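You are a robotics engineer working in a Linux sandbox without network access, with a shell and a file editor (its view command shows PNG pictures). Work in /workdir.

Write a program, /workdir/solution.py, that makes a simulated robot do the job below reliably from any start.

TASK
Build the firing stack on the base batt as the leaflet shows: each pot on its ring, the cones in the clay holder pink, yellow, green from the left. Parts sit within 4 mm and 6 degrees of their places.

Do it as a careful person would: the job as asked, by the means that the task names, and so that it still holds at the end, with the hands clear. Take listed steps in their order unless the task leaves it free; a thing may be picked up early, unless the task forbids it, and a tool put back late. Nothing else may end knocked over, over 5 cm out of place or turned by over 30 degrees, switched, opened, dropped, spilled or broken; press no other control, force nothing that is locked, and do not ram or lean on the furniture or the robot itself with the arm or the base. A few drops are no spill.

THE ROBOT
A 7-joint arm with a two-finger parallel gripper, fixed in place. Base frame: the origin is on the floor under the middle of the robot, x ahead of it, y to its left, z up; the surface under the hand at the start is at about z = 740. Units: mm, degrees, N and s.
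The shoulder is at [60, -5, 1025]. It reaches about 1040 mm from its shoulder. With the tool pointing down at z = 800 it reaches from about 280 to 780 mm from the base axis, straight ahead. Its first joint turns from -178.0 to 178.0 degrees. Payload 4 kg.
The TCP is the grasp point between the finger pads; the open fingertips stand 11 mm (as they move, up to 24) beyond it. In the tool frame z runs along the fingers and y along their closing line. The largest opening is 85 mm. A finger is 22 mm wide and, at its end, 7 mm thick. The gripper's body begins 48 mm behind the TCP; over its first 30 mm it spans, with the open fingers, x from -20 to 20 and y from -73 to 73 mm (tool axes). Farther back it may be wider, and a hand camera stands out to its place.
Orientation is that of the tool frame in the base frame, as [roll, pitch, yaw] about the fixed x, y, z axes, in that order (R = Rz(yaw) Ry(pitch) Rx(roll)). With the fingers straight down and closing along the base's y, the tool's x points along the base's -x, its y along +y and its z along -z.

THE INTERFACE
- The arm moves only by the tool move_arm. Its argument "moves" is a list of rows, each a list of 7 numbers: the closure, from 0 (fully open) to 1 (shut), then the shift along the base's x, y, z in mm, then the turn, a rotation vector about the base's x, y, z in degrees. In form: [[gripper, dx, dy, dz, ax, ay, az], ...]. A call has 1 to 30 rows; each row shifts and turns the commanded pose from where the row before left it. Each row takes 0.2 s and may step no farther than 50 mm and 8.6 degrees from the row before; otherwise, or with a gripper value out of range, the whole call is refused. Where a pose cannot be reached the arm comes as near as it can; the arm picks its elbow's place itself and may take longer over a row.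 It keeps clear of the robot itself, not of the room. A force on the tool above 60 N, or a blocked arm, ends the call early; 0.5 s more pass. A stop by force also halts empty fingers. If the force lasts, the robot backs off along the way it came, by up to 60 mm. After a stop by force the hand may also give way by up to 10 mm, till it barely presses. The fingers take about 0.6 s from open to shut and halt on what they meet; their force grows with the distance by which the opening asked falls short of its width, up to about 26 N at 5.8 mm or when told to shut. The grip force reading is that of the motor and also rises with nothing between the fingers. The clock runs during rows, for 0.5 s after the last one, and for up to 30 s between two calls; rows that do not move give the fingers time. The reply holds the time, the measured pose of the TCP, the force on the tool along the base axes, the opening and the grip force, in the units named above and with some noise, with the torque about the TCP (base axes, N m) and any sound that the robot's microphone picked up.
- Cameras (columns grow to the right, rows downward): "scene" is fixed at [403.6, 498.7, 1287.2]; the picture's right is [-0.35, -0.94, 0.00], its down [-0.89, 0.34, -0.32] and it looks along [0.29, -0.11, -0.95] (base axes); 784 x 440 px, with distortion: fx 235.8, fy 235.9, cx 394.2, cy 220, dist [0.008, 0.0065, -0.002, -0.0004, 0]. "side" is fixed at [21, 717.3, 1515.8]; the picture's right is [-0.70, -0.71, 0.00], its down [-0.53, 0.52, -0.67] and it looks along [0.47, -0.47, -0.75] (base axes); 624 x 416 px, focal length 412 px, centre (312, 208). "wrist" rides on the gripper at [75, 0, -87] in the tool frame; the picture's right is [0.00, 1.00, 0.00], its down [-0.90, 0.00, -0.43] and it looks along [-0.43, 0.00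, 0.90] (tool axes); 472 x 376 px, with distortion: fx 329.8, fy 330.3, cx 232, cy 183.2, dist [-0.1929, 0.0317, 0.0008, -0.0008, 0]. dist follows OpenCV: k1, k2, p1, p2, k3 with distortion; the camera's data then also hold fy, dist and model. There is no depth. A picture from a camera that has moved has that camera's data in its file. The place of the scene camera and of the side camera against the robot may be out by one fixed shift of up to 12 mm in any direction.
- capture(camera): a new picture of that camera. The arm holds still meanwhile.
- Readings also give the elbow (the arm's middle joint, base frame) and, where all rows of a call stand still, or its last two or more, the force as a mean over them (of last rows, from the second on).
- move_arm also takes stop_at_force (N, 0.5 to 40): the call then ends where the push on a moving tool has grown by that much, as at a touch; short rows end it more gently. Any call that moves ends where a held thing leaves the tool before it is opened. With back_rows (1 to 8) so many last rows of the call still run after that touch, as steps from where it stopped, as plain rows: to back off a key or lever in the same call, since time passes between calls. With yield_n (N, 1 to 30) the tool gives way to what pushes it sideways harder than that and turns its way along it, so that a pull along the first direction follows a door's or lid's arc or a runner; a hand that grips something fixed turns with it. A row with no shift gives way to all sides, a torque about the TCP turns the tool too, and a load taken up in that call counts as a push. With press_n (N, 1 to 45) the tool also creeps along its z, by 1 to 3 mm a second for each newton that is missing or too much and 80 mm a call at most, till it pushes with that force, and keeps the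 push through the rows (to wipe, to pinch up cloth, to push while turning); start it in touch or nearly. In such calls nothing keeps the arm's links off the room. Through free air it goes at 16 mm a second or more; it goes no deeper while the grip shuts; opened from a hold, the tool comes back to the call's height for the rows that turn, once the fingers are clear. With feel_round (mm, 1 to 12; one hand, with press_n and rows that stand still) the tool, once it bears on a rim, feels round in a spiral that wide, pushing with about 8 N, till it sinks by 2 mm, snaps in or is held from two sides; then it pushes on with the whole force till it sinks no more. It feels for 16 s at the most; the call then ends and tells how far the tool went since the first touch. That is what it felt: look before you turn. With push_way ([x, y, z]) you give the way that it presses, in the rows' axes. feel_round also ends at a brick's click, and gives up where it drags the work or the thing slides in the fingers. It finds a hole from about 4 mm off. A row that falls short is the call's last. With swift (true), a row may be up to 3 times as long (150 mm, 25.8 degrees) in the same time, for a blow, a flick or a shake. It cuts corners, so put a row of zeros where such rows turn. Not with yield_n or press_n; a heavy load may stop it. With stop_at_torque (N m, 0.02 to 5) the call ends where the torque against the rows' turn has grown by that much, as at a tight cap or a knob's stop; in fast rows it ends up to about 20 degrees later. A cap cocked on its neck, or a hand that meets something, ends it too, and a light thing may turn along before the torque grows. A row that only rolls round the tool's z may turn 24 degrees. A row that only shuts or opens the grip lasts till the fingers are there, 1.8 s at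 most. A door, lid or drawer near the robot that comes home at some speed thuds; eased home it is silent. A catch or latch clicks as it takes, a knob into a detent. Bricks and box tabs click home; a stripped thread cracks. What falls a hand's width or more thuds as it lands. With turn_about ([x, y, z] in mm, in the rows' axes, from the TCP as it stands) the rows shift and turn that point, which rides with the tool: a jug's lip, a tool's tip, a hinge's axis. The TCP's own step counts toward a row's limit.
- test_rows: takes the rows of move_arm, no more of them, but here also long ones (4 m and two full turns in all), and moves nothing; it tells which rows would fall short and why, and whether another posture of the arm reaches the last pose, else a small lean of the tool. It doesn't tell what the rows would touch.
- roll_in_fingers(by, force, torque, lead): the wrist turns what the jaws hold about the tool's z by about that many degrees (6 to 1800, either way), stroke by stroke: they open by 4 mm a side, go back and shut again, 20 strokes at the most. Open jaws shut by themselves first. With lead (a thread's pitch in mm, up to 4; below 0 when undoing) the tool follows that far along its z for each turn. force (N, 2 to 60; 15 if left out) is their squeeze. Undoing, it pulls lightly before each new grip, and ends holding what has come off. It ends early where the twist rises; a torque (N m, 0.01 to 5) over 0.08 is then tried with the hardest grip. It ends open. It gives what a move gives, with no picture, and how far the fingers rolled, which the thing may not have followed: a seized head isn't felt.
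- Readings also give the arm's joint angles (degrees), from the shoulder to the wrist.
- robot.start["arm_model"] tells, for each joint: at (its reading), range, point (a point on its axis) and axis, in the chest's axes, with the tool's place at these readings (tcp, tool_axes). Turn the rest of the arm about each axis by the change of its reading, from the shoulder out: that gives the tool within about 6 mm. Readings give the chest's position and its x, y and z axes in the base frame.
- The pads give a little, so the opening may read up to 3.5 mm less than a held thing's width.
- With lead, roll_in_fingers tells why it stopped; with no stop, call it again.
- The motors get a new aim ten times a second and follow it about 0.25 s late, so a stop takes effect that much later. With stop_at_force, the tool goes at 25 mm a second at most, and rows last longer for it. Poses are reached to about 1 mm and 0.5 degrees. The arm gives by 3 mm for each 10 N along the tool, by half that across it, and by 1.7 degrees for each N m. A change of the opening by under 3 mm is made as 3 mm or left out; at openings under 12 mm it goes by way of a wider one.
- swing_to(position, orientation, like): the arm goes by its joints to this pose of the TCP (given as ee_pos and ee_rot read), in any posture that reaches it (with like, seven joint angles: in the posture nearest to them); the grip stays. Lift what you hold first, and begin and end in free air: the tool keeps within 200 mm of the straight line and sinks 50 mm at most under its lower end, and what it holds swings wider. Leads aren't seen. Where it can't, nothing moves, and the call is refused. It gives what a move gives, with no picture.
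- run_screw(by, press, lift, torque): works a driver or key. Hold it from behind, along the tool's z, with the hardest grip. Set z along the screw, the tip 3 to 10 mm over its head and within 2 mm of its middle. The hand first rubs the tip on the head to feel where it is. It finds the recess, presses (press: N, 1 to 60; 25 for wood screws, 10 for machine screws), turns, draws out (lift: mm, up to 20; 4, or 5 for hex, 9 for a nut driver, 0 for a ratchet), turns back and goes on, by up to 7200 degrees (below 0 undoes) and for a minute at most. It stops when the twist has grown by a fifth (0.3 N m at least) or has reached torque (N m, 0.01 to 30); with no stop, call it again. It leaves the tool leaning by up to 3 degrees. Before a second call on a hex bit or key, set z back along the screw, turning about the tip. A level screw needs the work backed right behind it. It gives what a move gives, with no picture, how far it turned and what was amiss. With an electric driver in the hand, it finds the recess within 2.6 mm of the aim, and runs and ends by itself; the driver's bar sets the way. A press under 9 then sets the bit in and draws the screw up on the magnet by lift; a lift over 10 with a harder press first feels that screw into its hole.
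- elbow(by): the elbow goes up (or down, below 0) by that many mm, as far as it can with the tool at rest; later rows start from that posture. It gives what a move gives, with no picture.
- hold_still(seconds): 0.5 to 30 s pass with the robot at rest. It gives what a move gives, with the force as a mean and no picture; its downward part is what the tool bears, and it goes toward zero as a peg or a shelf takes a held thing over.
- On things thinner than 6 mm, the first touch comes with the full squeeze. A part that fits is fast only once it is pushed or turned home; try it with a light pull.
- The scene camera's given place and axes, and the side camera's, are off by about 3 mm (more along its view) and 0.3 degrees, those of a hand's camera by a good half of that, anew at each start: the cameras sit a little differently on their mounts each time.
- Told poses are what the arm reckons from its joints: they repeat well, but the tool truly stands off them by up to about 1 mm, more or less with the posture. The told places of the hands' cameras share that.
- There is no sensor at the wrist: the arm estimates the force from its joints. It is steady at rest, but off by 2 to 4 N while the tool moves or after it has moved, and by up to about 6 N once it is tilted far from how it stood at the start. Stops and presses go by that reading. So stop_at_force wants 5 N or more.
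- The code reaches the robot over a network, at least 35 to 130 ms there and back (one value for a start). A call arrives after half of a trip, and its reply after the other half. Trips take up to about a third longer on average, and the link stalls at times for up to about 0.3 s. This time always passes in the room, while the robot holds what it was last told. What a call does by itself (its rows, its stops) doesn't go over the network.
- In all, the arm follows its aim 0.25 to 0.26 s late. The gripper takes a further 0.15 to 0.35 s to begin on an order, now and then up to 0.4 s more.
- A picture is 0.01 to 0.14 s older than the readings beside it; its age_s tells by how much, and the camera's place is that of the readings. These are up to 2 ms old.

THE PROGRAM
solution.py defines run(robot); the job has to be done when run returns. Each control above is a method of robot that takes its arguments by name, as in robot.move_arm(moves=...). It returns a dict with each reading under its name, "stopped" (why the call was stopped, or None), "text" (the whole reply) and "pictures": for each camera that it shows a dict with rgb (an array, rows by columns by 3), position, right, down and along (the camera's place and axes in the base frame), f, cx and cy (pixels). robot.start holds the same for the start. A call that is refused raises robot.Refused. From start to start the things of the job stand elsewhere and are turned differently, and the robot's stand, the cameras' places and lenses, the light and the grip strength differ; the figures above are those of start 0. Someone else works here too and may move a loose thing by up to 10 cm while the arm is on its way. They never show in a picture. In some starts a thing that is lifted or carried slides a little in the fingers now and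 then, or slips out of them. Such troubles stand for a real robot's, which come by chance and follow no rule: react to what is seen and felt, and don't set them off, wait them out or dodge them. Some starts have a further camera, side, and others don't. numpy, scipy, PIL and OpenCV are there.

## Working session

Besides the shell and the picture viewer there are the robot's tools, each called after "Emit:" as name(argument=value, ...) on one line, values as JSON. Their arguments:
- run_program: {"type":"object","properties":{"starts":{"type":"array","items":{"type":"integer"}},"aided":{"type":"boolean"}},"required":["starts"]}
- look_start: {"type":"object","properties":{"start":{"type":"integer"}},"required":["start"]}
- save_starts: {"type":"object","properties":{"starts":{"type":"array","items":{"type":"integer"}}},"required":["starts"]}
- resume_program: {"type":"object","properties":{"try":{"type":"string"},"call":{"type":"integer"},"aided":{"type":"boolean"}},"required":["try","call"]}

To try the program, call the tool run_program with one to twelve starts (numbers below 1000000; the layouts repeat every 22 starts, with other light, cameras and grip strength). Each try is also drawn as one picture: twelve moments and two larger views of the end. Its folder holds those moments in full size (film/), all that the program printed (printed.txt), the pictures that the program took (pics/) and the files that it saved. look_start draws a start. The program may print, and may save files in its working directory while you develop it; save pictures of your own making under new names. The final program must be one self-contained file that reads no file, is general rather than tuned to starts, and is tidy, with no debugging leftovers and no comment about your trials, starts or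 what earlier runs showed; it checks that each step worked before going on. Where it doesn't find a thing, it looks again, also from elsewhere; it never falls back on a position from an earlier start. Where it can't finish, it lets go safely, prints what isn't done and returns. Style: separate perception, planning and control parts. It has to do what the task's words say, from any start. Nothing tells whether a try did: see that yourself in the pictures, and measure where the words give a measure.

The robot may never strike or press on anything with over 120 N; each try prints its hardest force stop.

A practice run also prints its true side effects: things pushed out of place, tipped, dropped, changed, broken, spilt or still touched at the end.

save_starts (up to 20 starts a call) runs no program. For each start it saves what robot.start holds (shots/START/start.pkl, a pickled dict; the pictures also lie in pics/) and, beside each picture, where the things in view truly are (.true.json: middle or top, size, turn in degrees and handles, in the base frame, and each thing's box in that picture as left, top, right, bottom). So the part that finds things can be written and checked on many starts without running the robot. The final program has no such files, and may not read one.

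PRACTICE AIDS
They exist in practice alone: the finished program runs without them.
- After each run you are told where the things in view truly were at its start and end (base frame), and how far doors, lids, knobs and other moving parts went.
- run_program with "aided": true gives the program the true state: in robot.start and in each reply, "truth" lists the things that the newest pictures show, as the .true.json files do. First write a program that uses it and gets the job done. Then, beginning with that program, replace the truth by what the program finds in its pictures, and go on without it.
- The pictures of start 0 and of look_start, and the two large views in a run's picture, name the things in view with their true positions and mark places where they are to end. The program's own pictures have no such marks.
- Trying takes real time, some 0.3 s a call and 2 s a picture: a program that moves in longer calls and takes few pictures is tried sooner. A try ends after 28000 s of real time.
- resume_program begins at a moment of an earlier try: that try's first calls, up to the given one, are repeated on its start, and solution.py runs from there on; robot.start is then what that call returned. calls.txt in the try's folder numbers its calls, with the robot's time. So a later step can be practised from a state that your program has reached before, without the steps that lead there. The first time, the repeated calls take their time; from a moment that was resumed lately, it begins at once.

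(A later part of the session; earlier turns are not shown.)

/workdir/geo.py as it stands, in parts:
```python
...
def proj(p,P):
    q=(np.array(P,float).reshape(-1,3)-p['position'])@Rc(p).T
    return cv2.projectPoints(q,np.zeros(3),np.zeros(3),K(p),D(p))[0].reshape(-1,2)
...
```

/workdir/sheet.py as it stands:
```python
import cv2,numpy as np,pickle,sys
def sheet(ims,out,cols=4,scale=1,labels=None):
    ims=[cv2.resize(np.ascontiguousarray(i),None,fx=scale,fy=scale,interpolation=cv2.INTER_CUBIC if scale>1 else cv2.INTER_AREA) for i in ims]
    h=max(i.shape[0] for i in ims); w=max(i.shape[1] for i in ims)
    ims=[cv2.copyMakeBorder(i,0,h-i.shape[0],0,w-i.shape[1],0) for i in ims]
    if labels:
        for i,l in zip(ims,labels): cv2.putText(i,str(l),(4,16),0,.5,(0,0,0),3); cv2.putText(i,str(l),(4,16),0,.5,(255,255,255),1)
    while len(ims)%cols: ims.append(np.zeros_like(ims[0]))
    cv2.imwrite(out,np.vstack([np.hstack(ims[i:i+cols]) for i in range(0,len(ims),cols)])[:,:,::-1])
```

Emit:
run_program(starts=[0], aided=true)

```text
start 0: the program ran to its end; ended at 254 s after 157 calls; force stops 0; side effects: none; picture: runs/006_start0/film.png
truly, at the start (base frame, mm): base batt middle [454.0, 137.0, 752.0], turned -179.0 degrees; tall kiln prop middle [385.0, 250.0, 787.0], turned 96.0 degrees; tall kiln prop middle [399.0, 419.0, 787.0], turned 133.0 degrees; tall kiln prop middle [331.0, 327.0, 787.0], turned 175.0 degrees; short kiln prop middle [683.0, 128.0, 773.0], turned -43.0 degrees; short kiln prop middle [369.0, -25.0, 773.0], turned -177.0 degrees; short kiln prop middle [297.0, -84.0, 773.0], turned -41.0 degrees; slotted shelf middle [534.0, 516.0, 762.0], turned -86.0 degrees; slotted shelf middle [565.0, -55.0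, 762.0], turned -90.0 degrees; cone holder middle [598.0, 121.0, 747.0], turned -87.0 degrees; firing cone middle [654.0, 77.0, 769.0], turned -97.0 degrees; firing cone middle [565.0, 361.0, 769.0], turned -67.0 degrees; firing cone middle [706.0, 244.0, 769.0], turned 117.0 degrees; salt jar middle [451.0, 286.0, 761.0], turned -160.0 degrees; salt jar lid middle [326.0, 456.0, 753.0], turned -148.0 degrees; bud vase middle [406.0, -101.0, 773.0], turned 12.0 degrees
truly, at the end (base frame, mm): base batt middle [454.0, 137.0, 752.0], turned -179.0 degrees; tall kiln prop middle [385.0, 250.0, 787.0], turned 96.0 degrees; tall kiln prop middle [399.0, 418.0, 787.0], turned 133.0 degrees; tall kiln prop middle [331.0, 327.0, 787.0], turned 175.0 degrees; short kiln prop middle [683.0, 128.0, 773.0], turned -43.0 degrees; short kiln prop middle [369.0, -25.0, 773.0], turned -177.0 degrees; short kiln prop middle [297.0, -84.0, 773.0], turned -41.0 degrees; slotted shelf middle [534.0, 516.0, 762.0], turned -86.0 degrees; slotted shelf middle [565.0, -55.0, 762.0], turned -90.0 degrees; cone holder middle [598.0, 121.0, 747.0], turned -87.0 degrees; firing cone middle [654.0, 77.0, 769.0], turned -97.0 degrees; firing cone middle [565.0, 361.0, 769.0], turned -67.0 degrees; firing cone middle [706.0, 244.0, 769.0], turned 117.0 degrees; salt jar middle [451.0, 286.0, 761.0], turned -160.0 degrees; salt jar lid middle [327.0, 455.0, 753.0], turned -148.0 degrees; bud vase middle [407.0, -101.0, 773.0], turned 13.0 degrees
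75.0] [-179.8, -60.0, 39.5] [0.1, 0.0, 0.1] 54.7 25.3 False
  show 61.3 [429.2, 475.6, 1164.2] [0.4, -72.8, -140.6] [0.8, -0.7, -1.5] 54.7 25.6 False
  show 62.6 [432.0, 477.3, 1161.7] [-0.3, -56.1, -139.8] [-1.3, -1.7, -0.1] 54.7 26.0 False
back 64.7 [429.9, 430.2, 1049.5] [-179.6, -69.9, 39.8] [0.0, 0.5, -1.2] 54.7 25.7 False
  show 88.5 [414.2, 463.1, 1187.8] [-179.3, -60.1, 39.3] [0.5, 0.3, -0.4] 27.0 25.6 False
  show 91.5 [410.9, 460.2, 1157.5] [1.4, -73.0, -141.2] [-0.4, -0.5, 1.3] 27.0 25.8 False
  show 93.1 [416.0, 465.0, 1151.2] [0.1, -60.2, -140.3] [-1.2, -0.2, -1.3] 27.0 25.9 False
back 95.2 [430.2, 430.0, 1049.8] [179.6, -70.1, 40.3] [0.4, 1.1, -1.2] 27.0 25.6 False
  show 113.3 [423.8, 470.5, 1179.8] [-180.0, -60.0, 39.9] [-0.2, -0.5, -1.8] 17.5 25.4 False
  show 116.4 [422.4, 469.2, 1162.3] [-0.2, -72.9, -139.6] [-0.9, -0.5, -0.7] 17.5 25.6 False
  show 118.2 [425.0, 472.7, 1157.2] [0.0, -57.7, -139.9] [1.0, -1.4, -0.6] 17.5 25.8 False
back 120.4 [429.8, 430.3, 1049.6] [-179.7, -69.8, 39.7] [-0.3, 0.3, 1.3] 17.5 26.2 False
  show 139.3 [429.7, 476.9, 1176.3] [180.0, -59.9, 39.5] [-0.8, 0.6, -0.5] 54.7 25.2 False
  show 142.3 [430.3, 475.3, 1164.4] [0.5, -72.9, -140.6] [-1.0, -1.3, -0.7] 54.7 25.8 False
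  show 143.7 [432.3, 478.0, 1161.4] [0.0, -56.1, -140.1] [1.3, -2.1, -1.4] 54.7 25.6 False
back 145.9 [430.1, 429.6, 1049.5] [179.7, -69.9, 40.3] [0.8, 0.1, 0.4] 54.7 24.8 False
  show 169.7 [420.6, 468.3, 1183.1] [179.8, -59.8, 40.4] [1.0, 1.8, -0.8] 12.5 25.8 False
  show 173.6 [417.3, 466.7, 1160.5] [-0.4, -72.8, -139.8] [0.1, -1.5, 0.5] 12.5 25.5 False
  show 175.2 [421.2, 470.7, 1155.7] [-0.4, -58.7, -139.8] [0.3, -0.6, -0.3] 12.5 25.7 False
back 177.3 [430.7, 430.1, 1050.4] [179.8, -70.3, 40.2] [1.3, 1.6, 0.4] 12.5 25.7 False
  show 201.6 [423.6, 470.7, 1181.2] [179.9, -60.0, 40.0] [-0.8, 0.8, -1.8] 48.6 26.1 False
  show 204.7 [422.2, 469.4, 1162.1] [-0.4, -72.7, -139.4] [0.0, -0.8, -1.2] 48.6 25.7 False
  show 206.3 [425.3, 472.4, 1156.9] [0.2, -57.9, -140.2] [0.2, -1.2, -1.8] 48.6 25.8 False
back 208.4 [430.1, 429.5, 1049.6] [-179.3, -69.9, 39.1] [0.0, 0.1, -0.6] 48.6 25.5 False
  show 232.5 [423.3, 470.7, 1181.2] [180.0, -59.9, 40.2] [-0.5, 0.3, -0.7] 44.1 25.8 False
  show 235.5 [422.0, 468.9, 1162.3] [-0.3, -72.6, -139.8] [0.2, -1.4, -0.6] 44.1 25.7 False
  show 237.7 [425.7, 472.6, 1157.2] [-0.1, -58.0, -139.8] [0.1, 0.0, -2.3] 44.1 25.6 False
back 239.9 [429.3, 429.7, 1050.5] [179.6, -70.1, 40.2] [0.3, 0.6, -0.8] 44.1 25.7 False
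```

```bash
cd /workdir; head -46 runs/006_start0/printed.txt | cut -c1-75;  python3 -c "
from sheet import *; from geo import *
L=pickle.load(open('runs/006_start0/log.pkl','rb'))
S=[(t,o['pictures']['scene']['rgb'][120:320,294:494]) for t,o in L]
sheet([s[1] for s in S],'v/a.png',labels=[s[0] for s in S],scale=2,cols=5)"
```

```text
 5.2 [500.3, -198.5, 859.9] [-179.9, -0.2, -29.9] [0.0, -0.1, 0.0] 85.1 0.0
zero 5.9 [500.3, -198.9, 860.4] [-179.9, -0.3, -30.2] [-0.1, 0.0, 0.3] 85.1
zero 6.7 [500.3, -198.9, 860.3] [-179.9, -0.3, -30.2] [-0.1, -0.1, 0.4] 85.
zero 7.5 [500.3, -198.9, 860.3] [-179.9, -0.3, -30.2] [-0.1, 0.0, 0.4] 85.1
hold 9.1 [500.2, -198.9, 860.3] [-179.9, -0.3, -30.2] [-0.1, 0.0, 0.5] 85.1
x+.3 9.9 [500.3, -198.9, 860.3] [-179.9, -0.3, -30.2] [-0.2, 0.1, 0.4] 85.1
x+.3 10.7 [501.1, -199.5, 860.3] [-179.9, -0.3, -30.2] [0.4, 0.5, 0.2] 85.1
x+.3 11.4 [501.1, -199.4, 860.2] [-179.9, -0.3, -30.2] [0.4, 0.5, 0.2] 85.1
x+.3 12.2 [501.1, -199.5, 860.2] [-179.9, -0.3, -30.2] [0.5, 0.5, 0.2] 85.1
x+.3 13.0 [501.1, -199.5, 860.2] [-179.9, -0.3, -30.2] [0.4, 0.5, 0.2] 85.1
x+.3 13.8 [502.2, -199.5, 860.3] [-179.9, -0.3, -30.2] [0.2, 0.7, -0.4] 85.
y-.6 14.6 [502.1, -199.5, 860.3] [-179.9, -0.3, -30.2] [0.2, 0.7, -0.3] 85.
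y-.6 15.4 [501.8, -200.8, 860.3] [-179.9, -0.3, -30.2] [-0.1, 1.4, -0.6] 85
y-.6 16.2 [501.8, -200.7, 860.2] [-179.9, -0.3, -30.2] [-0.1, 1.5, -0.6] 85
rx+.3 16.9 [501.8, -200.7, 860.3] [-179.9, -0.3, -30.2] [-0.1, 1.4, -0.6] 8
rx+.3 17.7 [501.8, -200.9, 860.4] [-179.4, -0.2, -30.2] [-0.8, 0.4, -1.2] 8
rx+.3 18.5 [501.8, -200.8, 860.2] [-179.4, -0.2, -30.2] [-0.8, 0.6, -1.2] 8
z+40 20.1 [501.7, -201.2, 898.9] [-179.1, 0.1, -30.2] [0.6, 0.4, -0.4] 85.1
z-40 20.9 [502.4, -201.2, 859.9] [-179.1, 0.1, -30.1] [-1.2, 0.3, -1.2] 85.
z+40 21.8 [501.6, -201.6, 899.4] [-179.1, 0.0, -30.1] [0.8, -0.6, -1.4] 85.
z-40 22.6 [501.6, -201.9, 860.0] [-179.1, 0.1, -30.1] [0.2, 1.4, -1.1] 85.1
z+40 23.5 [501.7, -201.4, 899.7] [-179.1, 0.0, -30.2] [-0.1, 1.9, -1.1] 85.
z-40 24.3 [501.9, -201.7, 860.1] [-179.1, 0.1, -30.1] [-0.1, 0.8, 0.2] 85.1
x+40 25.8 [542.4, -201.4, 860.6] [-179.1, 0.0, -30.2] [-1.4, -0.8, -0.3] 85
x-40 26.6 [502.7, -201.3, 860.5] [-179.0, -0.2, -30.1] [1.3, 0.7, -1.2] 85.
x+40 27.5 [541.9, -201.1, 859.7] [-179.1, 0.2, -30.2] [-0.6, 0.9, -0.8] 85.
x-40 28.5 [501.8, -201.7, 861.0] [-179.1, -0.1, -30.2] [1.8, 0.3, -1.8] 85.
x+40 29.3 [542.2, -201.5, 860.2] [-179.2, 0.2, -30.1] [0.2, 0.9, 0.0] 85.1 
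x-40 30.0 [502.0, -201.1, 860.2] [-179.0, -0.1, -30.2] [-0.2, 1.6, -0.5] 85
zero 30.8 [502.2, -201.6, 860.6] [-179.1, 0.0, -30.2] [0.0, 1.4, -0.4] 85.1
zero 31.6 [502.1, -201.5, 860.5] [-179.1, 0.0, -30.2] [-0.1, 1.3, -0.5] 85.
zero 32.4 [502.2, -201.5, 860.6] [-179.1, 0.0, -30.2] [-0.1, 1.3, -0.4] 85.
z-3 33.2 [502.2, -201.4, 857.1] [-179.1, 0.1, -30.2] [0.7, 0.7, -0.3] 85.1 
z-3 34.0 [502.1, -201.4, 854.0] [-179.1, 0.1, -30.2] [-0.3, 0.6, -0.1] 85.1
z-3 34.8 [501.8, -201.3, 851.1] [-179.1, 0.1, -30.2] [0.1, 0.7, -0.5] 85.1 
z-3 35.5 [502.0, -201.4, 848.0] [-179.1, 0.1, -30.2] [-1.0, 1.6, -0.1] 85.1
z-3 36.3 [502.2, -201.5, 845.2] [-179.1, 0.0, -30.2] [-1.0, 0.0, 0.4] 85.1 
z-3 37.1 [502.0, -201.1, 842.0] [-179.1, 0.1, -30.2] [0.2, -0.3, 0.3] 85.1 
z-3 37.9 [502.1, -201.3, 839.6] [-179.1, 0.0, -30.2] [0.8, 0.1, 0.8] 85.1 0
z-3 38.7 [502.0, -201.4, 836.1] [-179.1, 0.1, -30.2] [0.7, 0.1, 1.6] 85.1 0
z-8 guarded 40.1 [502.2, -201.4, 828.8] [-179.1, 0.1, -30.2] [-0.7, 0.6, -1
z-8 guarded 41.5 [502.1, -201.2, 820.6] [-179.1, 0.1, -30.2] [0.4, 0.7, 0.4
z-8 guarded 42.9 [502.4, -201.0, 812.5] [-179.1, 0.1, -30.2] [1.1, 1.8, 1.2
  show 58.1 [430.8, 477.9, 1175.0] [-179.8, -60.0, 39.5] [0.1, 0.0, 0.1] 54
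  show 61.3 [429.2, 475.6, 1164.2] [0.4, -72.8, -140.6] [0.8, -0.7, -1.5] 5
  show 62.6 [432.0, 477.3, 1161.7] [-0.3, -56.1, -139.8] [-1.3, -1.7, -0.1]
```

View /workdir/v/a.png

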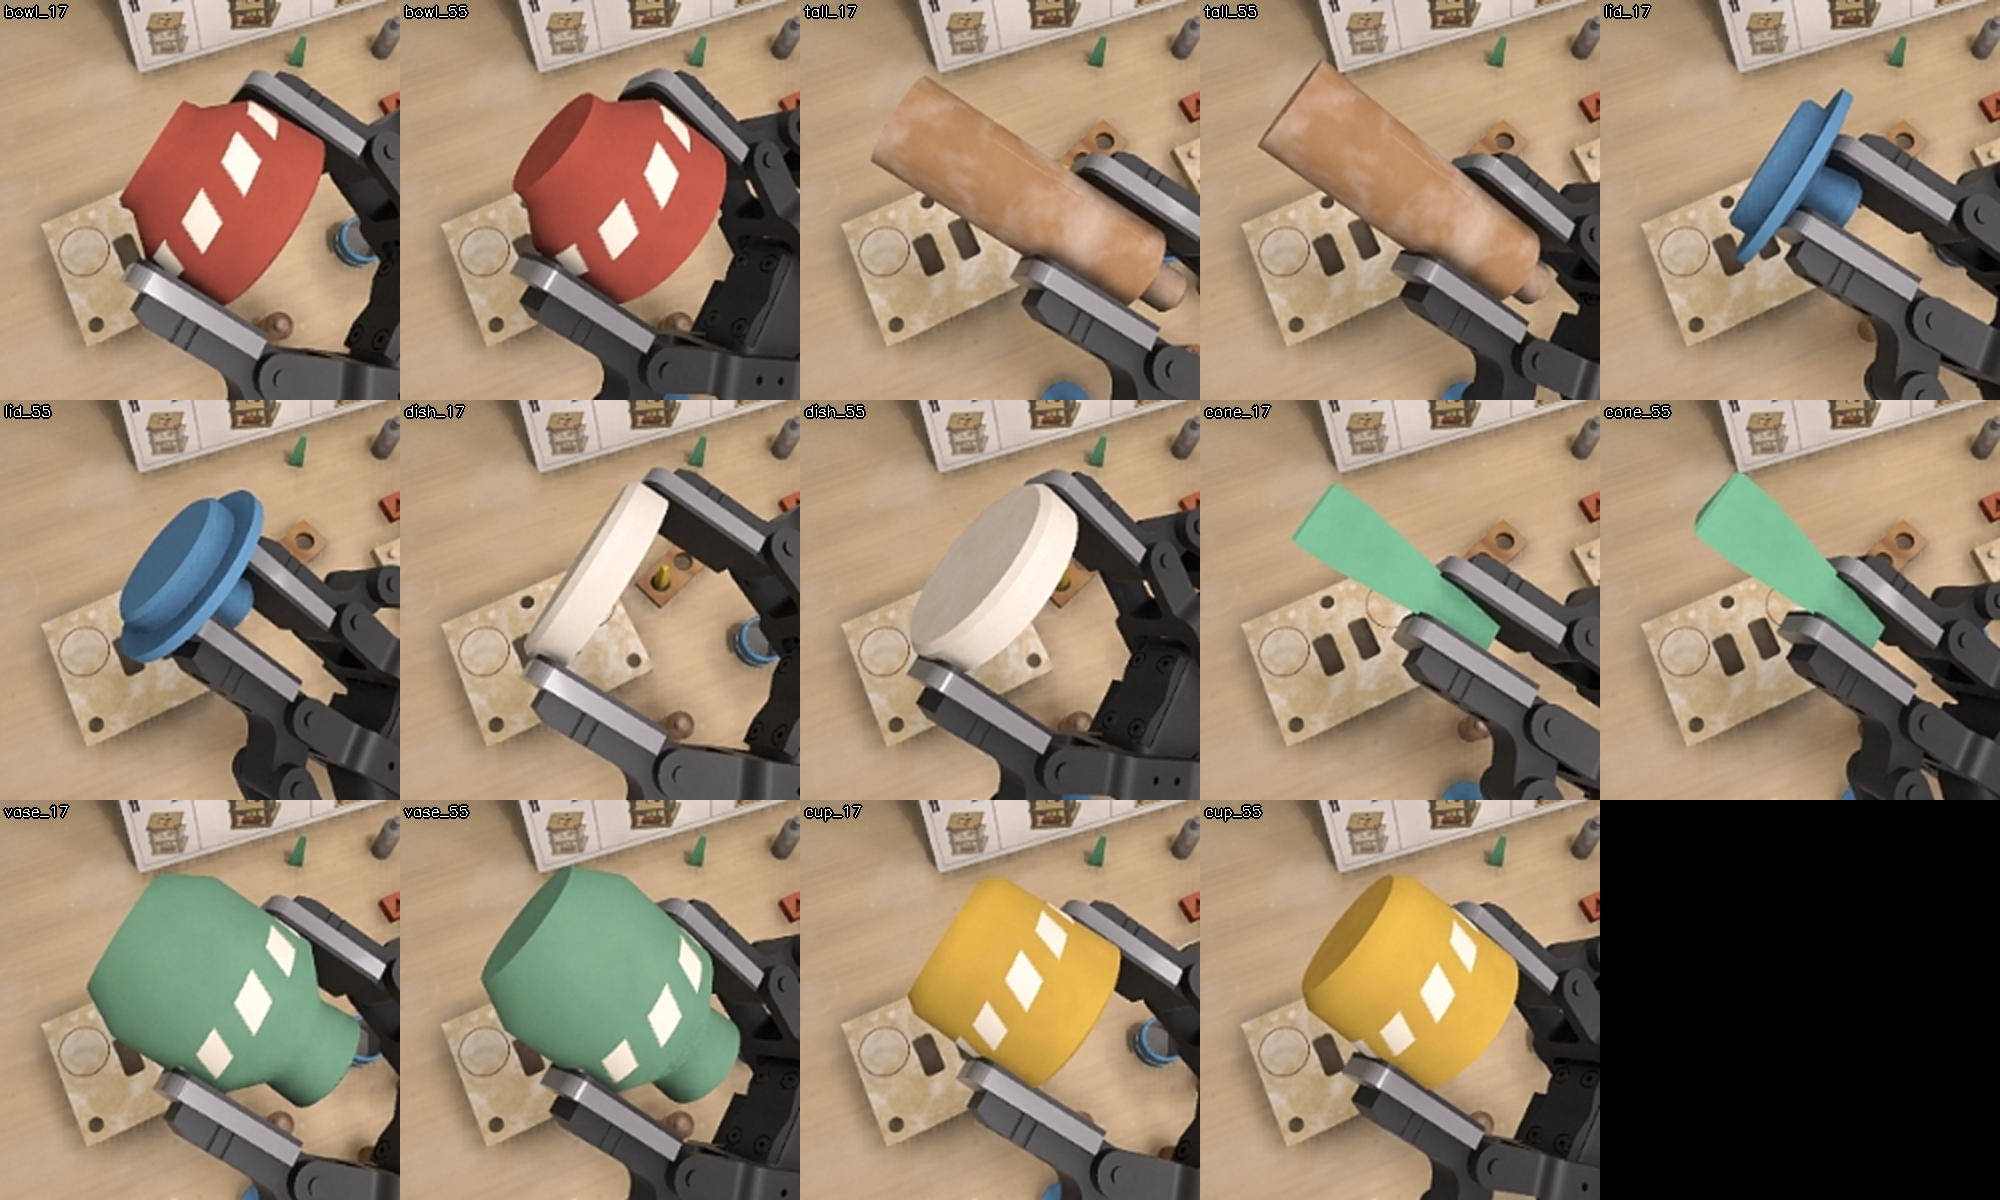

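```bash
cd /workdir; python3 -c "
from sheet import *; from geo import *
from scipy.spatial.transform import Rotation as Rot
L=pickle.load(open('runs/006_start0/log.pkl','rb'))
out=[];lab=[]
for t,o in L:
    if not t.endswith('17'): continue
    p=o['pictures']['scene']; d=o['last']; R=Rot.from_euler('xyz',d['ee_rot'],degrees=True).as_matrix()
    res=.2; ys=np.arange(-35,35.01,res); zs=np.arange(-30,80.01,res); Y,Z=np.meshgrid(ys,zs)
    P=np.stack([Y*0,Y,Z],-1).reshape(-1,3)@R.T+d['ee_pos']
    uv=proj(p,P).reshape(*Y.shape,2).astype(np.float32)
    im=cv2.remap(p['rgb'],uv[...,0],uv[...,1],cv2.INTER_CUBIC)
    im[::50,::3]=(0,0,255); im[::3,25::50]=(0,0,255)
    out.append(im); lab.append(t)
sheet(out,'v/a.png',cols=4,labels=lab,scale=1.4)"
```

```text
(no output)
```

View /workdir/v/a.png

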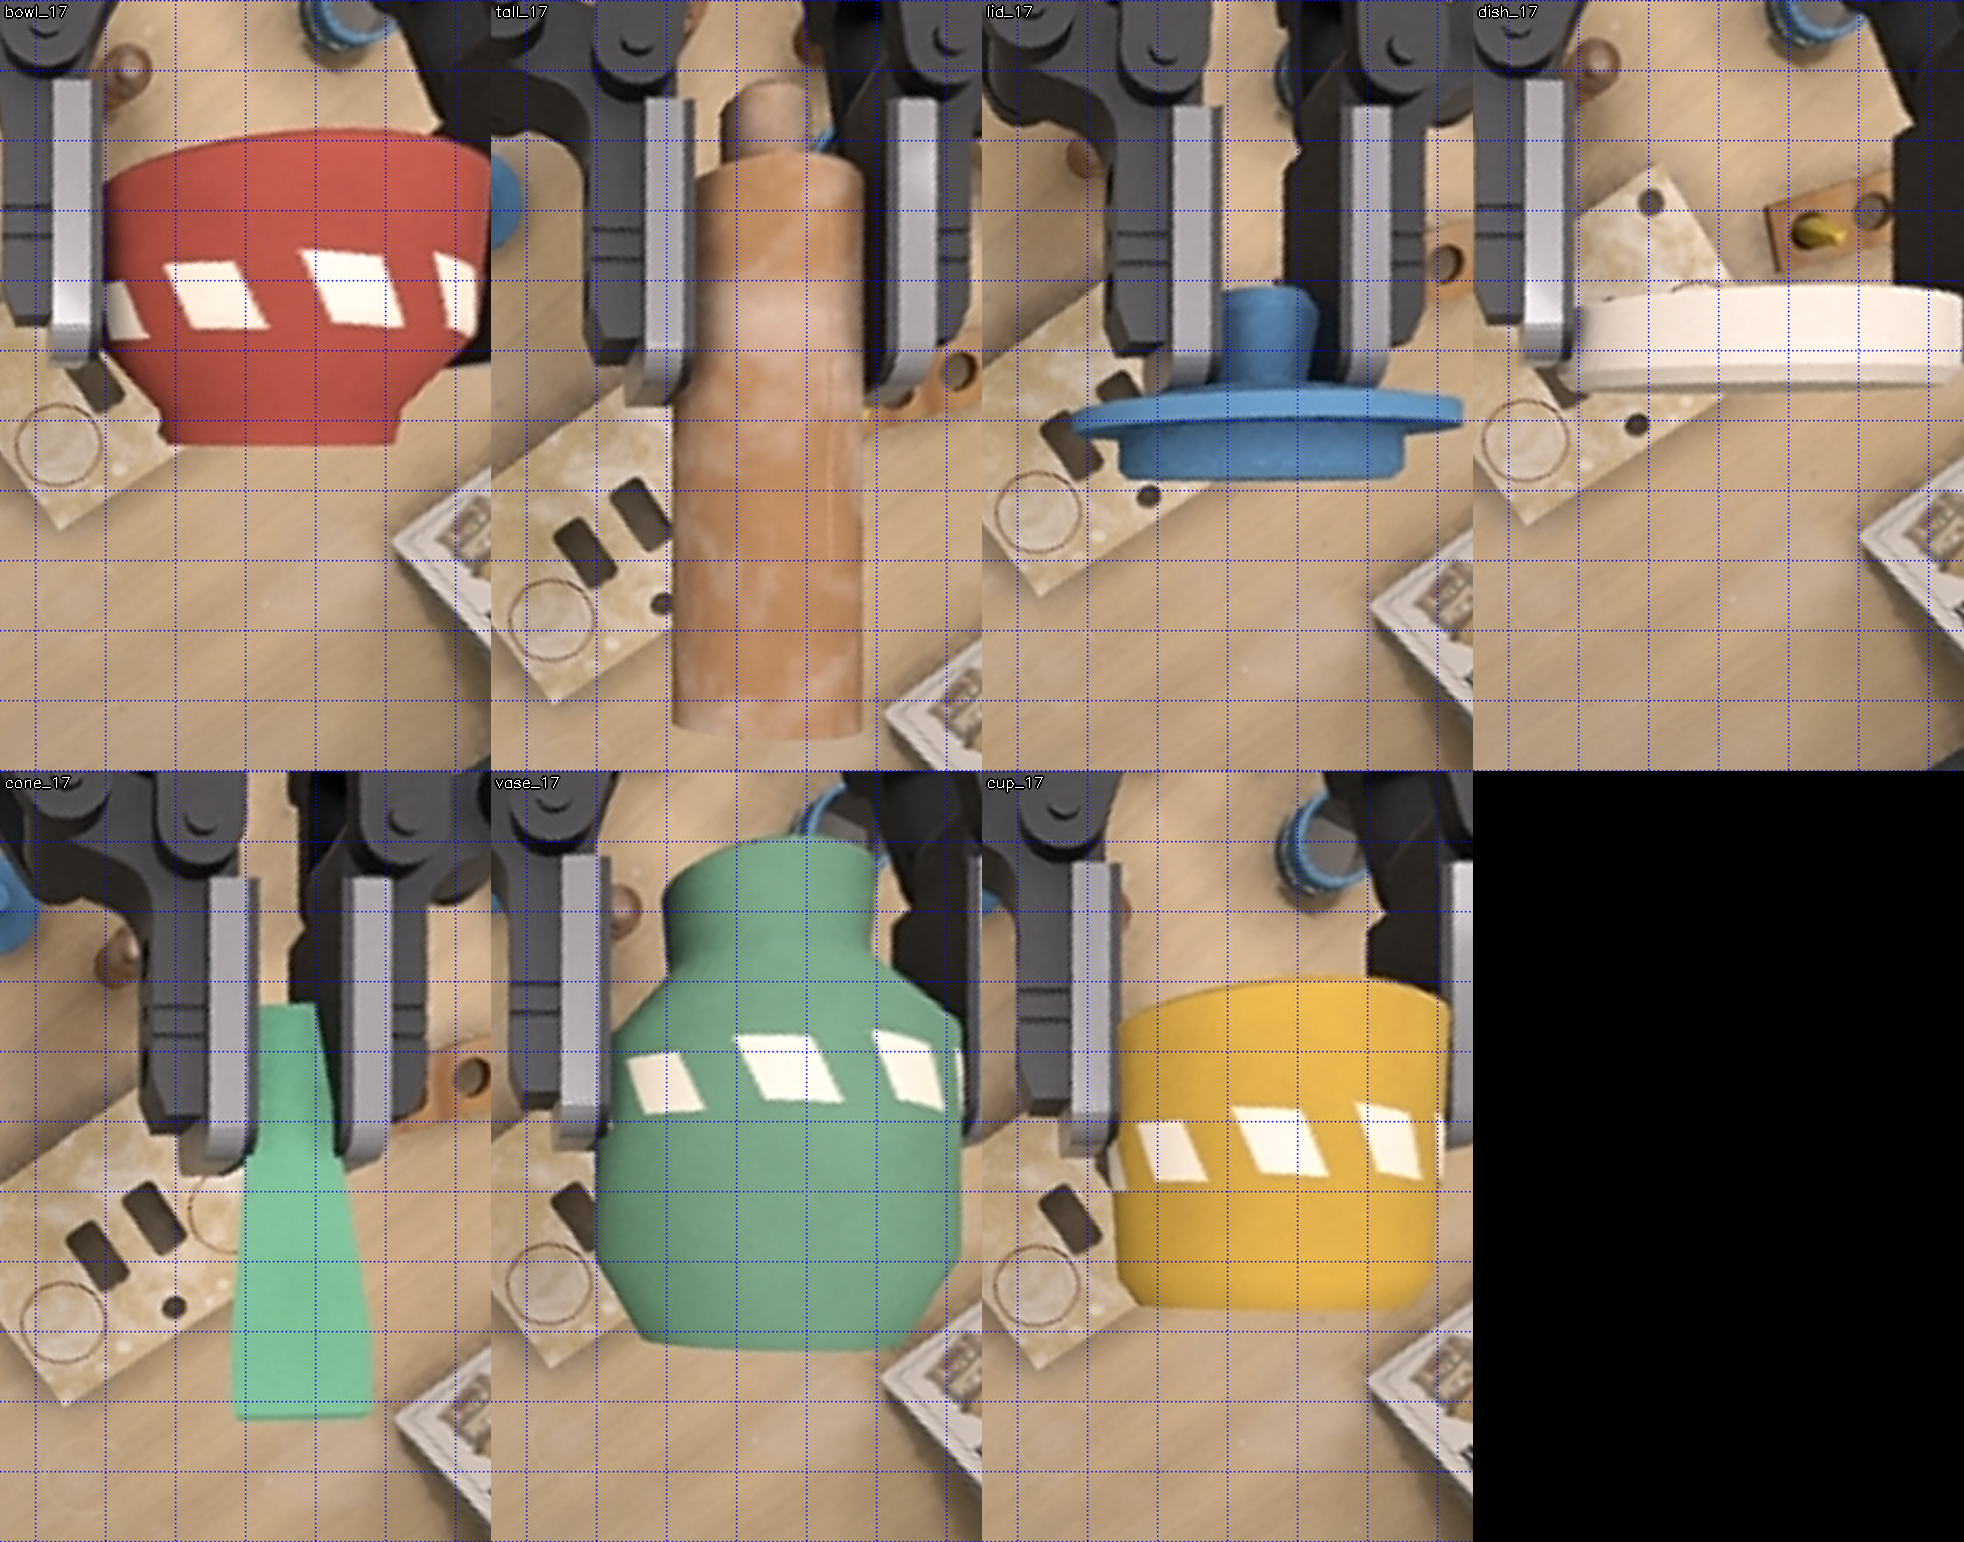

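```bash
mkdir -p /workdir/src; cd /workdir; cat > src/a_geometry.py <<'EOF'
"""Builds the firing stack on the base batt, part by part, as the leaflet shows.

Every part has a small solid model. Perception fits these models to the hand camera's pictures,
planning picks grasps and paths that the arm reaches without touching anything, and control
carries each part over, feels it home and looks whether it sits right. Units: mm, degrees, N.
"""
import itertools

import cv2
import numpy as np
from scipy.spatial.transform import Rotation

# ======================================================================================
# Geometry
# ======================================================================================

UP = np.array([0.0, 0.0, 1.0])


def pose(position=(0, 0, 0), turn=(0, 0, 0)):
    """A 4x4 transform from a position and a rotation vector."""
    matrix = np.eye(4)
    matrix[:3, :3] = cv2.Rodrigues(np.radians(np.array(turn, float)))[0]
    matrix[:3, 3] = position
    return matrix


def upright(x, y, z, yaw=0.0):
    return pose((x, y, z), (0, 0, yaw))


def inverse(matrix):
    result = np.eye(4)
    result[:3, :3] = matrix[:3, :3].T
    result[:3, 3] = -matrix[:3, :3].T @ matrix[:3, 3]
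    return result


def apply(matrix, points):
    return np.asarray(points, float) @ matrix[:3, :3].T + matrix[:3, 3]


def shifted(matrix, shift):
    result = matrix.copy()
    result[:3, 3] += shift
    return result


def turn_of(matrix):
    return Rotation.from_matrix(matrix[:3, :3]).as_rotvec(degrees=True)


def yaw_of(matrix):
    return np.degrees(np.arctan2(matrix[1, 0], matrix[0, 0]))


def angle_between(a, b):
    return np.degrees(np.arccos(np.clip(np.dot(a, b), -1, 1)))


def tilt_of(matrix):
    return angle_between(matrix[:3, 2], UP)


def wrap(angle, period=360.0):
    return (angle + period / 2) % period - period / 2


def unit(vectors):
    return vectors / np.maximum(np.linalg.norm(vectors, axis=-1, keepdims=True), 1e-9)


def heading(yaw):
    return np.array([np.cos(np.radians(yaw)), np.sin(np.radians(yaw)), 0.0])


def rectangle(width, depth, chamfer=0.0):
    x, y, c = width / 2, depth / 2, chamfer
    if not c:
        return np.array([(x, -y), (x, y), (-x, y), (-x, -y)], float)
    return np.array([(x, c - y), (x, y - c), (x - c, y), (c - x, y),
                     (-x, y - c), (-x, c - y), (c - x, -y), (x - c, -y)], float)


TRIANGLE = np.array([heading(a)[:2] for a in (90, 210, 330)]) / np.sqrt(3)  # side 1, tip to +y


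def edge_samples(points, tangents, first, second, painted=False):
    """Rows of: point, direction, the normals of the two faces that meet there, painted flag."""
    count = len(points)
    columns = [np.broadcast_to(c, (count, 3)) for c in (points, tangents, first, second)]
    return np.column_stack(columns + [np.full(count, float(painted))])


class Loft:
    """A convex outline (a unit circle if None) that is scaled along z by (z, scale) levels."""

    def __init__(self, levels, outline=None, at=(0, 0), spacing=2.5):
        self.z, self.scale = np.array(levels, float).T
        self.outline, self.at, self.spacing = outline, np.array([*at, 0.0]), spacing
        self.slopes = np.diff(self.scale) / np.maximum(np.diff(self.z), 1e-6)
        if outline is not None:
            self.sides = np.roll(outline, -1, 0) - outline
            self.normals = unit(self.sides[:, ::-1] * (1, -1))
            self.offsets = (self.normals * outline).sum(1)

    def gap(self, points):
        """Roughly the distance of each point from the solid; below zero inside."""
        local = points - self.at
        z = local[..., 2]
        scale = np.interp(z, self.z, self.scale)
        if self.outline is None:
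            side = np.hypot(local[..., 0], local[..., 1]) - scale
        else:
            side = (local[..., :2] @ self.normals.T - scale[..., None] * self.offsets).max(-1)
        end = np.maximum(self.z[0] - z, z - self.z[-1])
        return np.where((side > 0) & (end > 0), np.hypot(side, end), np.maximum(side, end))

    def ring(self, level):
        """Points round one level, their outward directions and their unscaled offsets."""
        scale = self.scale[level]
        if self.outline is None:
            count = max(16, int(2 * np.pi * scale / self.spacing))
            outward = np.array([heading(a)[:2] for a in np.arange(count) * 360 / count])
            flat, offsets = outward * scale, np.ones(count)
        else:
            counts = np.round(np.linalg.norm(self.sides, axis=1) * scale / self.spacing).astype(int)
            side = np.repeat(np.arange(len(counts)), counts)
            along = np.concatenate([(np.arange(n) + 0.5) / max(n, 1) for n in counts])
            flat = (self.outline[side] + self.sides[side] * along[:, None]) * scale
            outward, offsets = self.normals[side], self.offsets[side]
        points = np.column_stack([flat, np.full(len(flat), self.z[level])]) + self.at
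        return points, np.column_stack([outward, np.zeros(len(flat))]), offsets

    def wall(self, band, outward, offsets):
        """Normals of the wall between two levels, or of an end face."""
        if band < 0 or band >= len(self.slopes):
            return -UP if band < 0 else UP
        return unit(outward - np.multiply.outer(offsets, UP) * self.slopes[band])

    def heights(self, band):
        count = int(round((self.z[band + 1] - self.z[band]) / self.spacing))
        return self.z[band] + (np.arange(count) + 0.5) / max(count, 1) * np.diff(self.z)[band]

    def edges(self):
        found = []
        for level in range(len(self.z)):
            points, outward, offsets = self.ring(level)
            found.append(edge_samples(points, np.cross(UP, outward), self.wall(level - 1, outward, offsets),
                                      self.wall(level, outward, offsets)))
        if self.outline is not None:
            normals = np.column_stack([self.normals, np.zeros(len(self.normals))])
            for band, corner in itertools.product(range(len(self.slopes)), range(len(normals))):
                walls = self.wall(band, normals, self.offsets)
                found.append(self.rib(band, self.outline[corner], walls[corner - 1], walls[corner]))
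        return np.vstack(found)

    def rib(self, band, direction, first, second):
        z = self.heights(band)
        points = np.column_stack([np.outer(np.interp(z, self.z, self.scale), direction), z]) + self.at
        return edge_samples(points, unit(np.append(direction * self.slopes[band], 1.0)), first, second)

    def limbs(self, eye):
        """Where the line of sight grazes a round wall."""
        found = [np.zeros((0, 13))]
        if self.outline is not None:
            return found[0]
        local = eye - self.at
        for band, slope in enumerate(self.slopes):
            cosine = (self.scale[band] + slope * (local[2] - self.z[band])) / (np.hypot(*local[:2]) + 1e-9)
            if abs(cosine) < 0.98:
                for sign in (1, -1):
                    outward = heading(np.degrees(np.arctan2(local[1], local[0]) + sign * np.arccos(cosine)))
                    normal, sight = self.wall(band, outward, 1.0), 0.2 * unit(local)
                    found.append(self.rib(band, outward[:2], normal + sight, normal - sight))
        return np.vstack(found)

    def mouth(self, painted=False):
        """The top rim, as the edge of a hollow or as a painted line."""
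        points, outward, _ = self.ring(-1)
        return edge_samples(points, np.cross(UP, outward), UP, UP if painted else -outward, painted)


class Shape:
    """Solids less hollows, with painted lines; the origin is the middle of the underside."""

    def __init__(self, solids, hollows=(), lines=()):
        self.solids, self.hollows = solids, hollows
        self.fixed = np.vstack([s.edges() for s in solids] + [h.mouth() for h in hollows]
                               + [line.mouth(painted=True) for line in lines])
        self.surface = np.vstack([s.edges()[:, :3] for s in solids])
        self.height = self.surface[:, 2].max()
        self.radius = np.linalg.norm(self.surface[:, :2], axis=1).max()
        self.middle = np.array([0, 0, self.height / 2])
        self.bound = np.linalg.norm(self.surface - self.middle, axis=1).max()

    def gap(self, points):
        gap = np.min([s.gap(points) for s in self.solids], axis=0)
        for hollow in self.hollows:
            depth = np.minimum(points[..., 2], (hollow.z[0] + hollow.z[-1]) / 2)
            gap = np.maximum(gap, -hollow.gap(np.concatenate([points[..., :2], depth[..., None]], -1)))
        return gap

    def hides(self, points, eye):
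        """Which of the points (in the shape's frame) this shape hides from the eye."""
        sight = unit(eye - points)
        nearest = ((self.middle - points) * sight).sum(1)
        miss = np.linalg.norm(points + sight * nearest[:, None] - self.middle, axis=1)
        close = (miss < self.bound) & (nearest > -self.bound)
        hidden = np.zeros(len(points), bool)
        if close.any():
            first = np.maximum(nearest[close] - self.bound, 0)
            steps = first[:, None] + 1.5 + np.arange(0, 2 * self.bound, 2.5)
            rays = points[close, None] + sight[close, None] * steps[..., None]
            hidden[close] = (self.gap(rays) < -0.3).any(1)
        return hidden

    def outline(self, eye):
        """The edge samples that show from the eye, and which of them bound the silhouette."""
        samples = np.vstack([self.fixed] + [s.limbs(eye) for s in self.solids])
        sight = unit(eye - samples[:, :3])
        first, second = ((samples[:, i:i + 3] * sight).sum(1) > 0 for i in (6, 9))
        sharp = (samples[:, 6:9] * samples[:, 9:12]).sum(1) < 0.6
        silhouette = first != second
        shows = silhouette | (first & (sharp | (samples[:, 12] > 0)))
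        shows &= np.abs((samples[:, 3:6] * sight).sum(1)) < 0.97
        samples, silhouette = samples[shows], silhouette[shows]
        free = ~self.hides(samples[:, :3], eye)
        return samples[free], silhouette[free]

EOF
cat > core0.py <<'EOF'
exec(open('/workdir/src/a_geometry.py').read())
import pickle
MOUNT=pose((75,0,-87)); MOUNT[:3,:3]=np.array([[0,1,0],[-.9026,0,-.4305],[-.4305,0,.9026]]).T
u,_,vt=np.linalg.svd(MOUNT[:3,:3]); MOUNT[:3,:3]=u@vt
def finger_reach(w): return 24.5-57.15+np.sqrt(57.15**2-((w-12)/2)**2)
def hand_boxes(w):
    tip=finger_reach(w); h=w/2; B=[]
    for s in (1,-1):
        for x,y0,y1,z0,z1 in ((11.5,h-.3,h+8,tip-38.5,tip+.3),(14,h+6,h+16,tip-45,tip-4),(20,h-1.5,h+34,tip-80,tip-36)):
            B.append(((-x,min(s*y0,s*y1),z0),(x,max(s*y0,s*y1),z1)))
    return np.array(B)
class View:
    def __init__(s,p,width=85):
        s.rgb=p['rgb']; s.f=np.array([p['f'],p.get('fy',p['f'])]); s.c=np.array([p['cx'],p['cy']]); s.dist=np.array(p.get('dist',[0]*5),float)
        s.told=pose(p['position']); R=np.array([p['right'],p['down'],p['along']]).T; u,_,vt=np.linalg.svd(R); s.told[:3,:3]=u@vt
        s.width=width; s.img=cv2.GaussianBlur(s.rgb.astype(np.float32),(0,0),.7); s.size=np.array(s.rgb.shape[1::-1])
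    def pixels(s,q):
        z=np.maximum(q[...,2],1); x,y=q[...,0]/z,q[...,1]/z; r=np.minimum(x*x+y*y,2.0); k1,k2,p1,p2,k3=s.dist; g=1+r*(k1+r*(k2+r*k3))
        return np.stack([x*g+2*p1*x*y+p2*(r+2*x*x),y*g+p1*(r+2*y*y)+2*p2*x*y],-1)*s.f+s.c
    def hidden(s,q):
        if s.width is None: return np.zeros(len(q),bool)
        e=MOUNT[:3,3]; d=q@MOUNT[:3,:3].T; B=hand_boxes(s.width)+np.array([[-1.5]*3,[1.5]*3])
        t=(B[None]-e)/np.where(np.abs(d)<1e-9,1e-9,d)[:,None,None]
        a,b=t.min(2).max(-1),t.max(2).min(-1)
        return ((a<b)&(a<1)).any(1)
def sample(img,uv):
    return cv2.remap(img,uv[...,0].astype(np.float32),uv[...,1].astype(np.float32),cv2.INTER_CUBIC,borderMode=cv2.BORDER_REPLICATE)
def match(v,shape,T,reach):
    "T: part in camera frame"
    S,sil=shape.outline(inverse(T)[:3,3]); q=apply(T,S[:,:3]); uv=v.pixels(q)
    ok=(uv>3).all(1)&(uv<v.size-4).all(1)&~v.hidden(q)&(q[:,2]>20); S,sil,q,uv=S[ok],sil[ok],q[ok],uv[ok]
    if not len(S): return None
    t=unit(v.pixels(q+.1*S[:,3:6]@T[:3,:3].T)-uv); n=t[:,::-1]*(1,-1)
    k=np.arange(-reach-2,reach+2.01,.5)
    pr=sum(sample(v.img,uv[:,None]+n[:,None]*k[None,:,None]+t[:,None]*o) for o in (-1,0,1))/3
    step=np.linalg.norm(pr[:,5:-3]-pr[:,3:-5],axis=-1); L=pr.mean(-1); ridge=np.maximum((L[:,:-8]+L[:,8:])/2-L[:,4:-4],0)
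    r=np.where(S[:,12:13]>0,ridge,step); k=k[4:-4]
    pk=(r[:,1:-1]>=r[:,:-2])&(r[:,1:-1]>r[:,2:]); i=np.argmax(r[:,1:-1]*pk*np.exp(-.5*(k[1:-1]/reach)**2),1)+1; j=np.arange(len(S))
    a,b,c=r[j,i-1],r[j,i],r[j,i+1]; off=k[i]+.25*(a-c)/np.minimum(a-2*b+c,-1e-6); w=np.clip((b-3)/12,0,1)*pk.any(1)
    off=np.where(w>0,off,0)
    return dict(S=S,sil=sil,uv=uv,n=n,target=uv+n*off[:,None],w=w,off=off,keep=ok)
def draw(v,shape,T,scale=4,m=None,margin=12):
    m=m or match(v,shape,T,2)
    if m is None: return np.zeros((10,10,3),np.uint8)
    lo=np.maximum(m['uv'].min(0)-margin,0).astype(int); hi=np.minimum(m['uv'].max(0)+margin,v.size).astype(int)
    im=cv2.resize(v.rgb[lo[1]:hi[1],lo[0]:hi[0]],None,fx=scale,fy=scale,interpolation=cv2.INTER_CUBIC)
    for p,w,o in zip(m['uv'],m['w'],m['off']):
        c=((p-lo+.5)*scale-.5)*16; cv2.circle(im,(int(c[0]),int(c[1])),24,(0,255,0) if w>.3 and abs(o)<.7 else (255,0,255),-1,cv2.LINE_AA,4)
    return im
def adjust(place,sig,reaches,x=None,ret=False):
    sig=np.array(sig,float); x=np.zeros(len(sig)) if x is None else x
    for reach in reaches:
        items=place(x); M=[match(v,s,T,reach) for v,s,T in items]
        def res(x): return np.concatenate([((v.pixels(apply(T,m['S'][:,:3]))-m['target'])*m['n']).sum(1) for (v,s,T),m in zip(place(x),M) if m])
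        r0=res(x); J=np.stack([(res(x+np.eye(len(x))[i]*.01)-r0)/.01 for i in range(len(x))],1); w0=np.concatenate([m['w'] for m in M if m]); d=np.zeros(len(x))
        for it in range(5):
            r=r0+J@d; c=reach*(1 if it==0 else .3); w=w0/(1+(r/c)**2)**2; A=J.T@(J*w[:,None])+np.diag(1/sig**2); d=-np.linalg.solve(A,J.T@(w*r0)+x/sig**2)
        x=x+d
    r=r0+J@d
    return x,np.sqrt((w*r*r).sum()/w.sum()),np.mean((np.abs(r)<1)*w0),M
EOF
cat > t1.py <<'EOF'
exec(open('core0.py').read()); from sheet import sheet
np.set_printoptions(suppress=True,precision=2,linewidth=160)
L=pickle.load(open('runs/004_start0/log.pkl','rb')); V=[View(o['pictures']['wrist']) for t,o in L]
def batt(rx=66,ry=26,rr=28,wx=102,wy=38,cy=-49,h=16):
    return Shape([Loft([(0,1),(h,1)],rectangle(200,150),spacing=5)],lines=[Loft([(h-1,rr),(h,rr)],at=(s*rx,ry)) for s in (1,-1)]+[Loft([(h-1,1),(h,1)],rectangle(wx,wy),at=(0,cy))])
B=batt(66.5,25.5,28.5,102,37.5,-49)
T0=upright(454,137,740,-179)
def place(x): return [(v,B,inverse(v.told@pose(x[:3],x[3:6]))@T0@upright(*x[6:10])) for v in V[:6]]
x,rms,sup,M=adjust(place,[3,3,3,.5,.5,.5,3,3,3,2],[6,5,4,3,2,2]); print(x,rms,sup)
sheet([draw(v,s,T,2.2) for v,s,T in place(x)],'v/a.png',cols=3)
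EOF
python3 t1.py
```

```text
[ 2.98 -1.51 -4.82 -0.38 -0.29  0.36 -1.74 -1.2  -0.41 -0.57] 0.29470387560279365 0.881543
```

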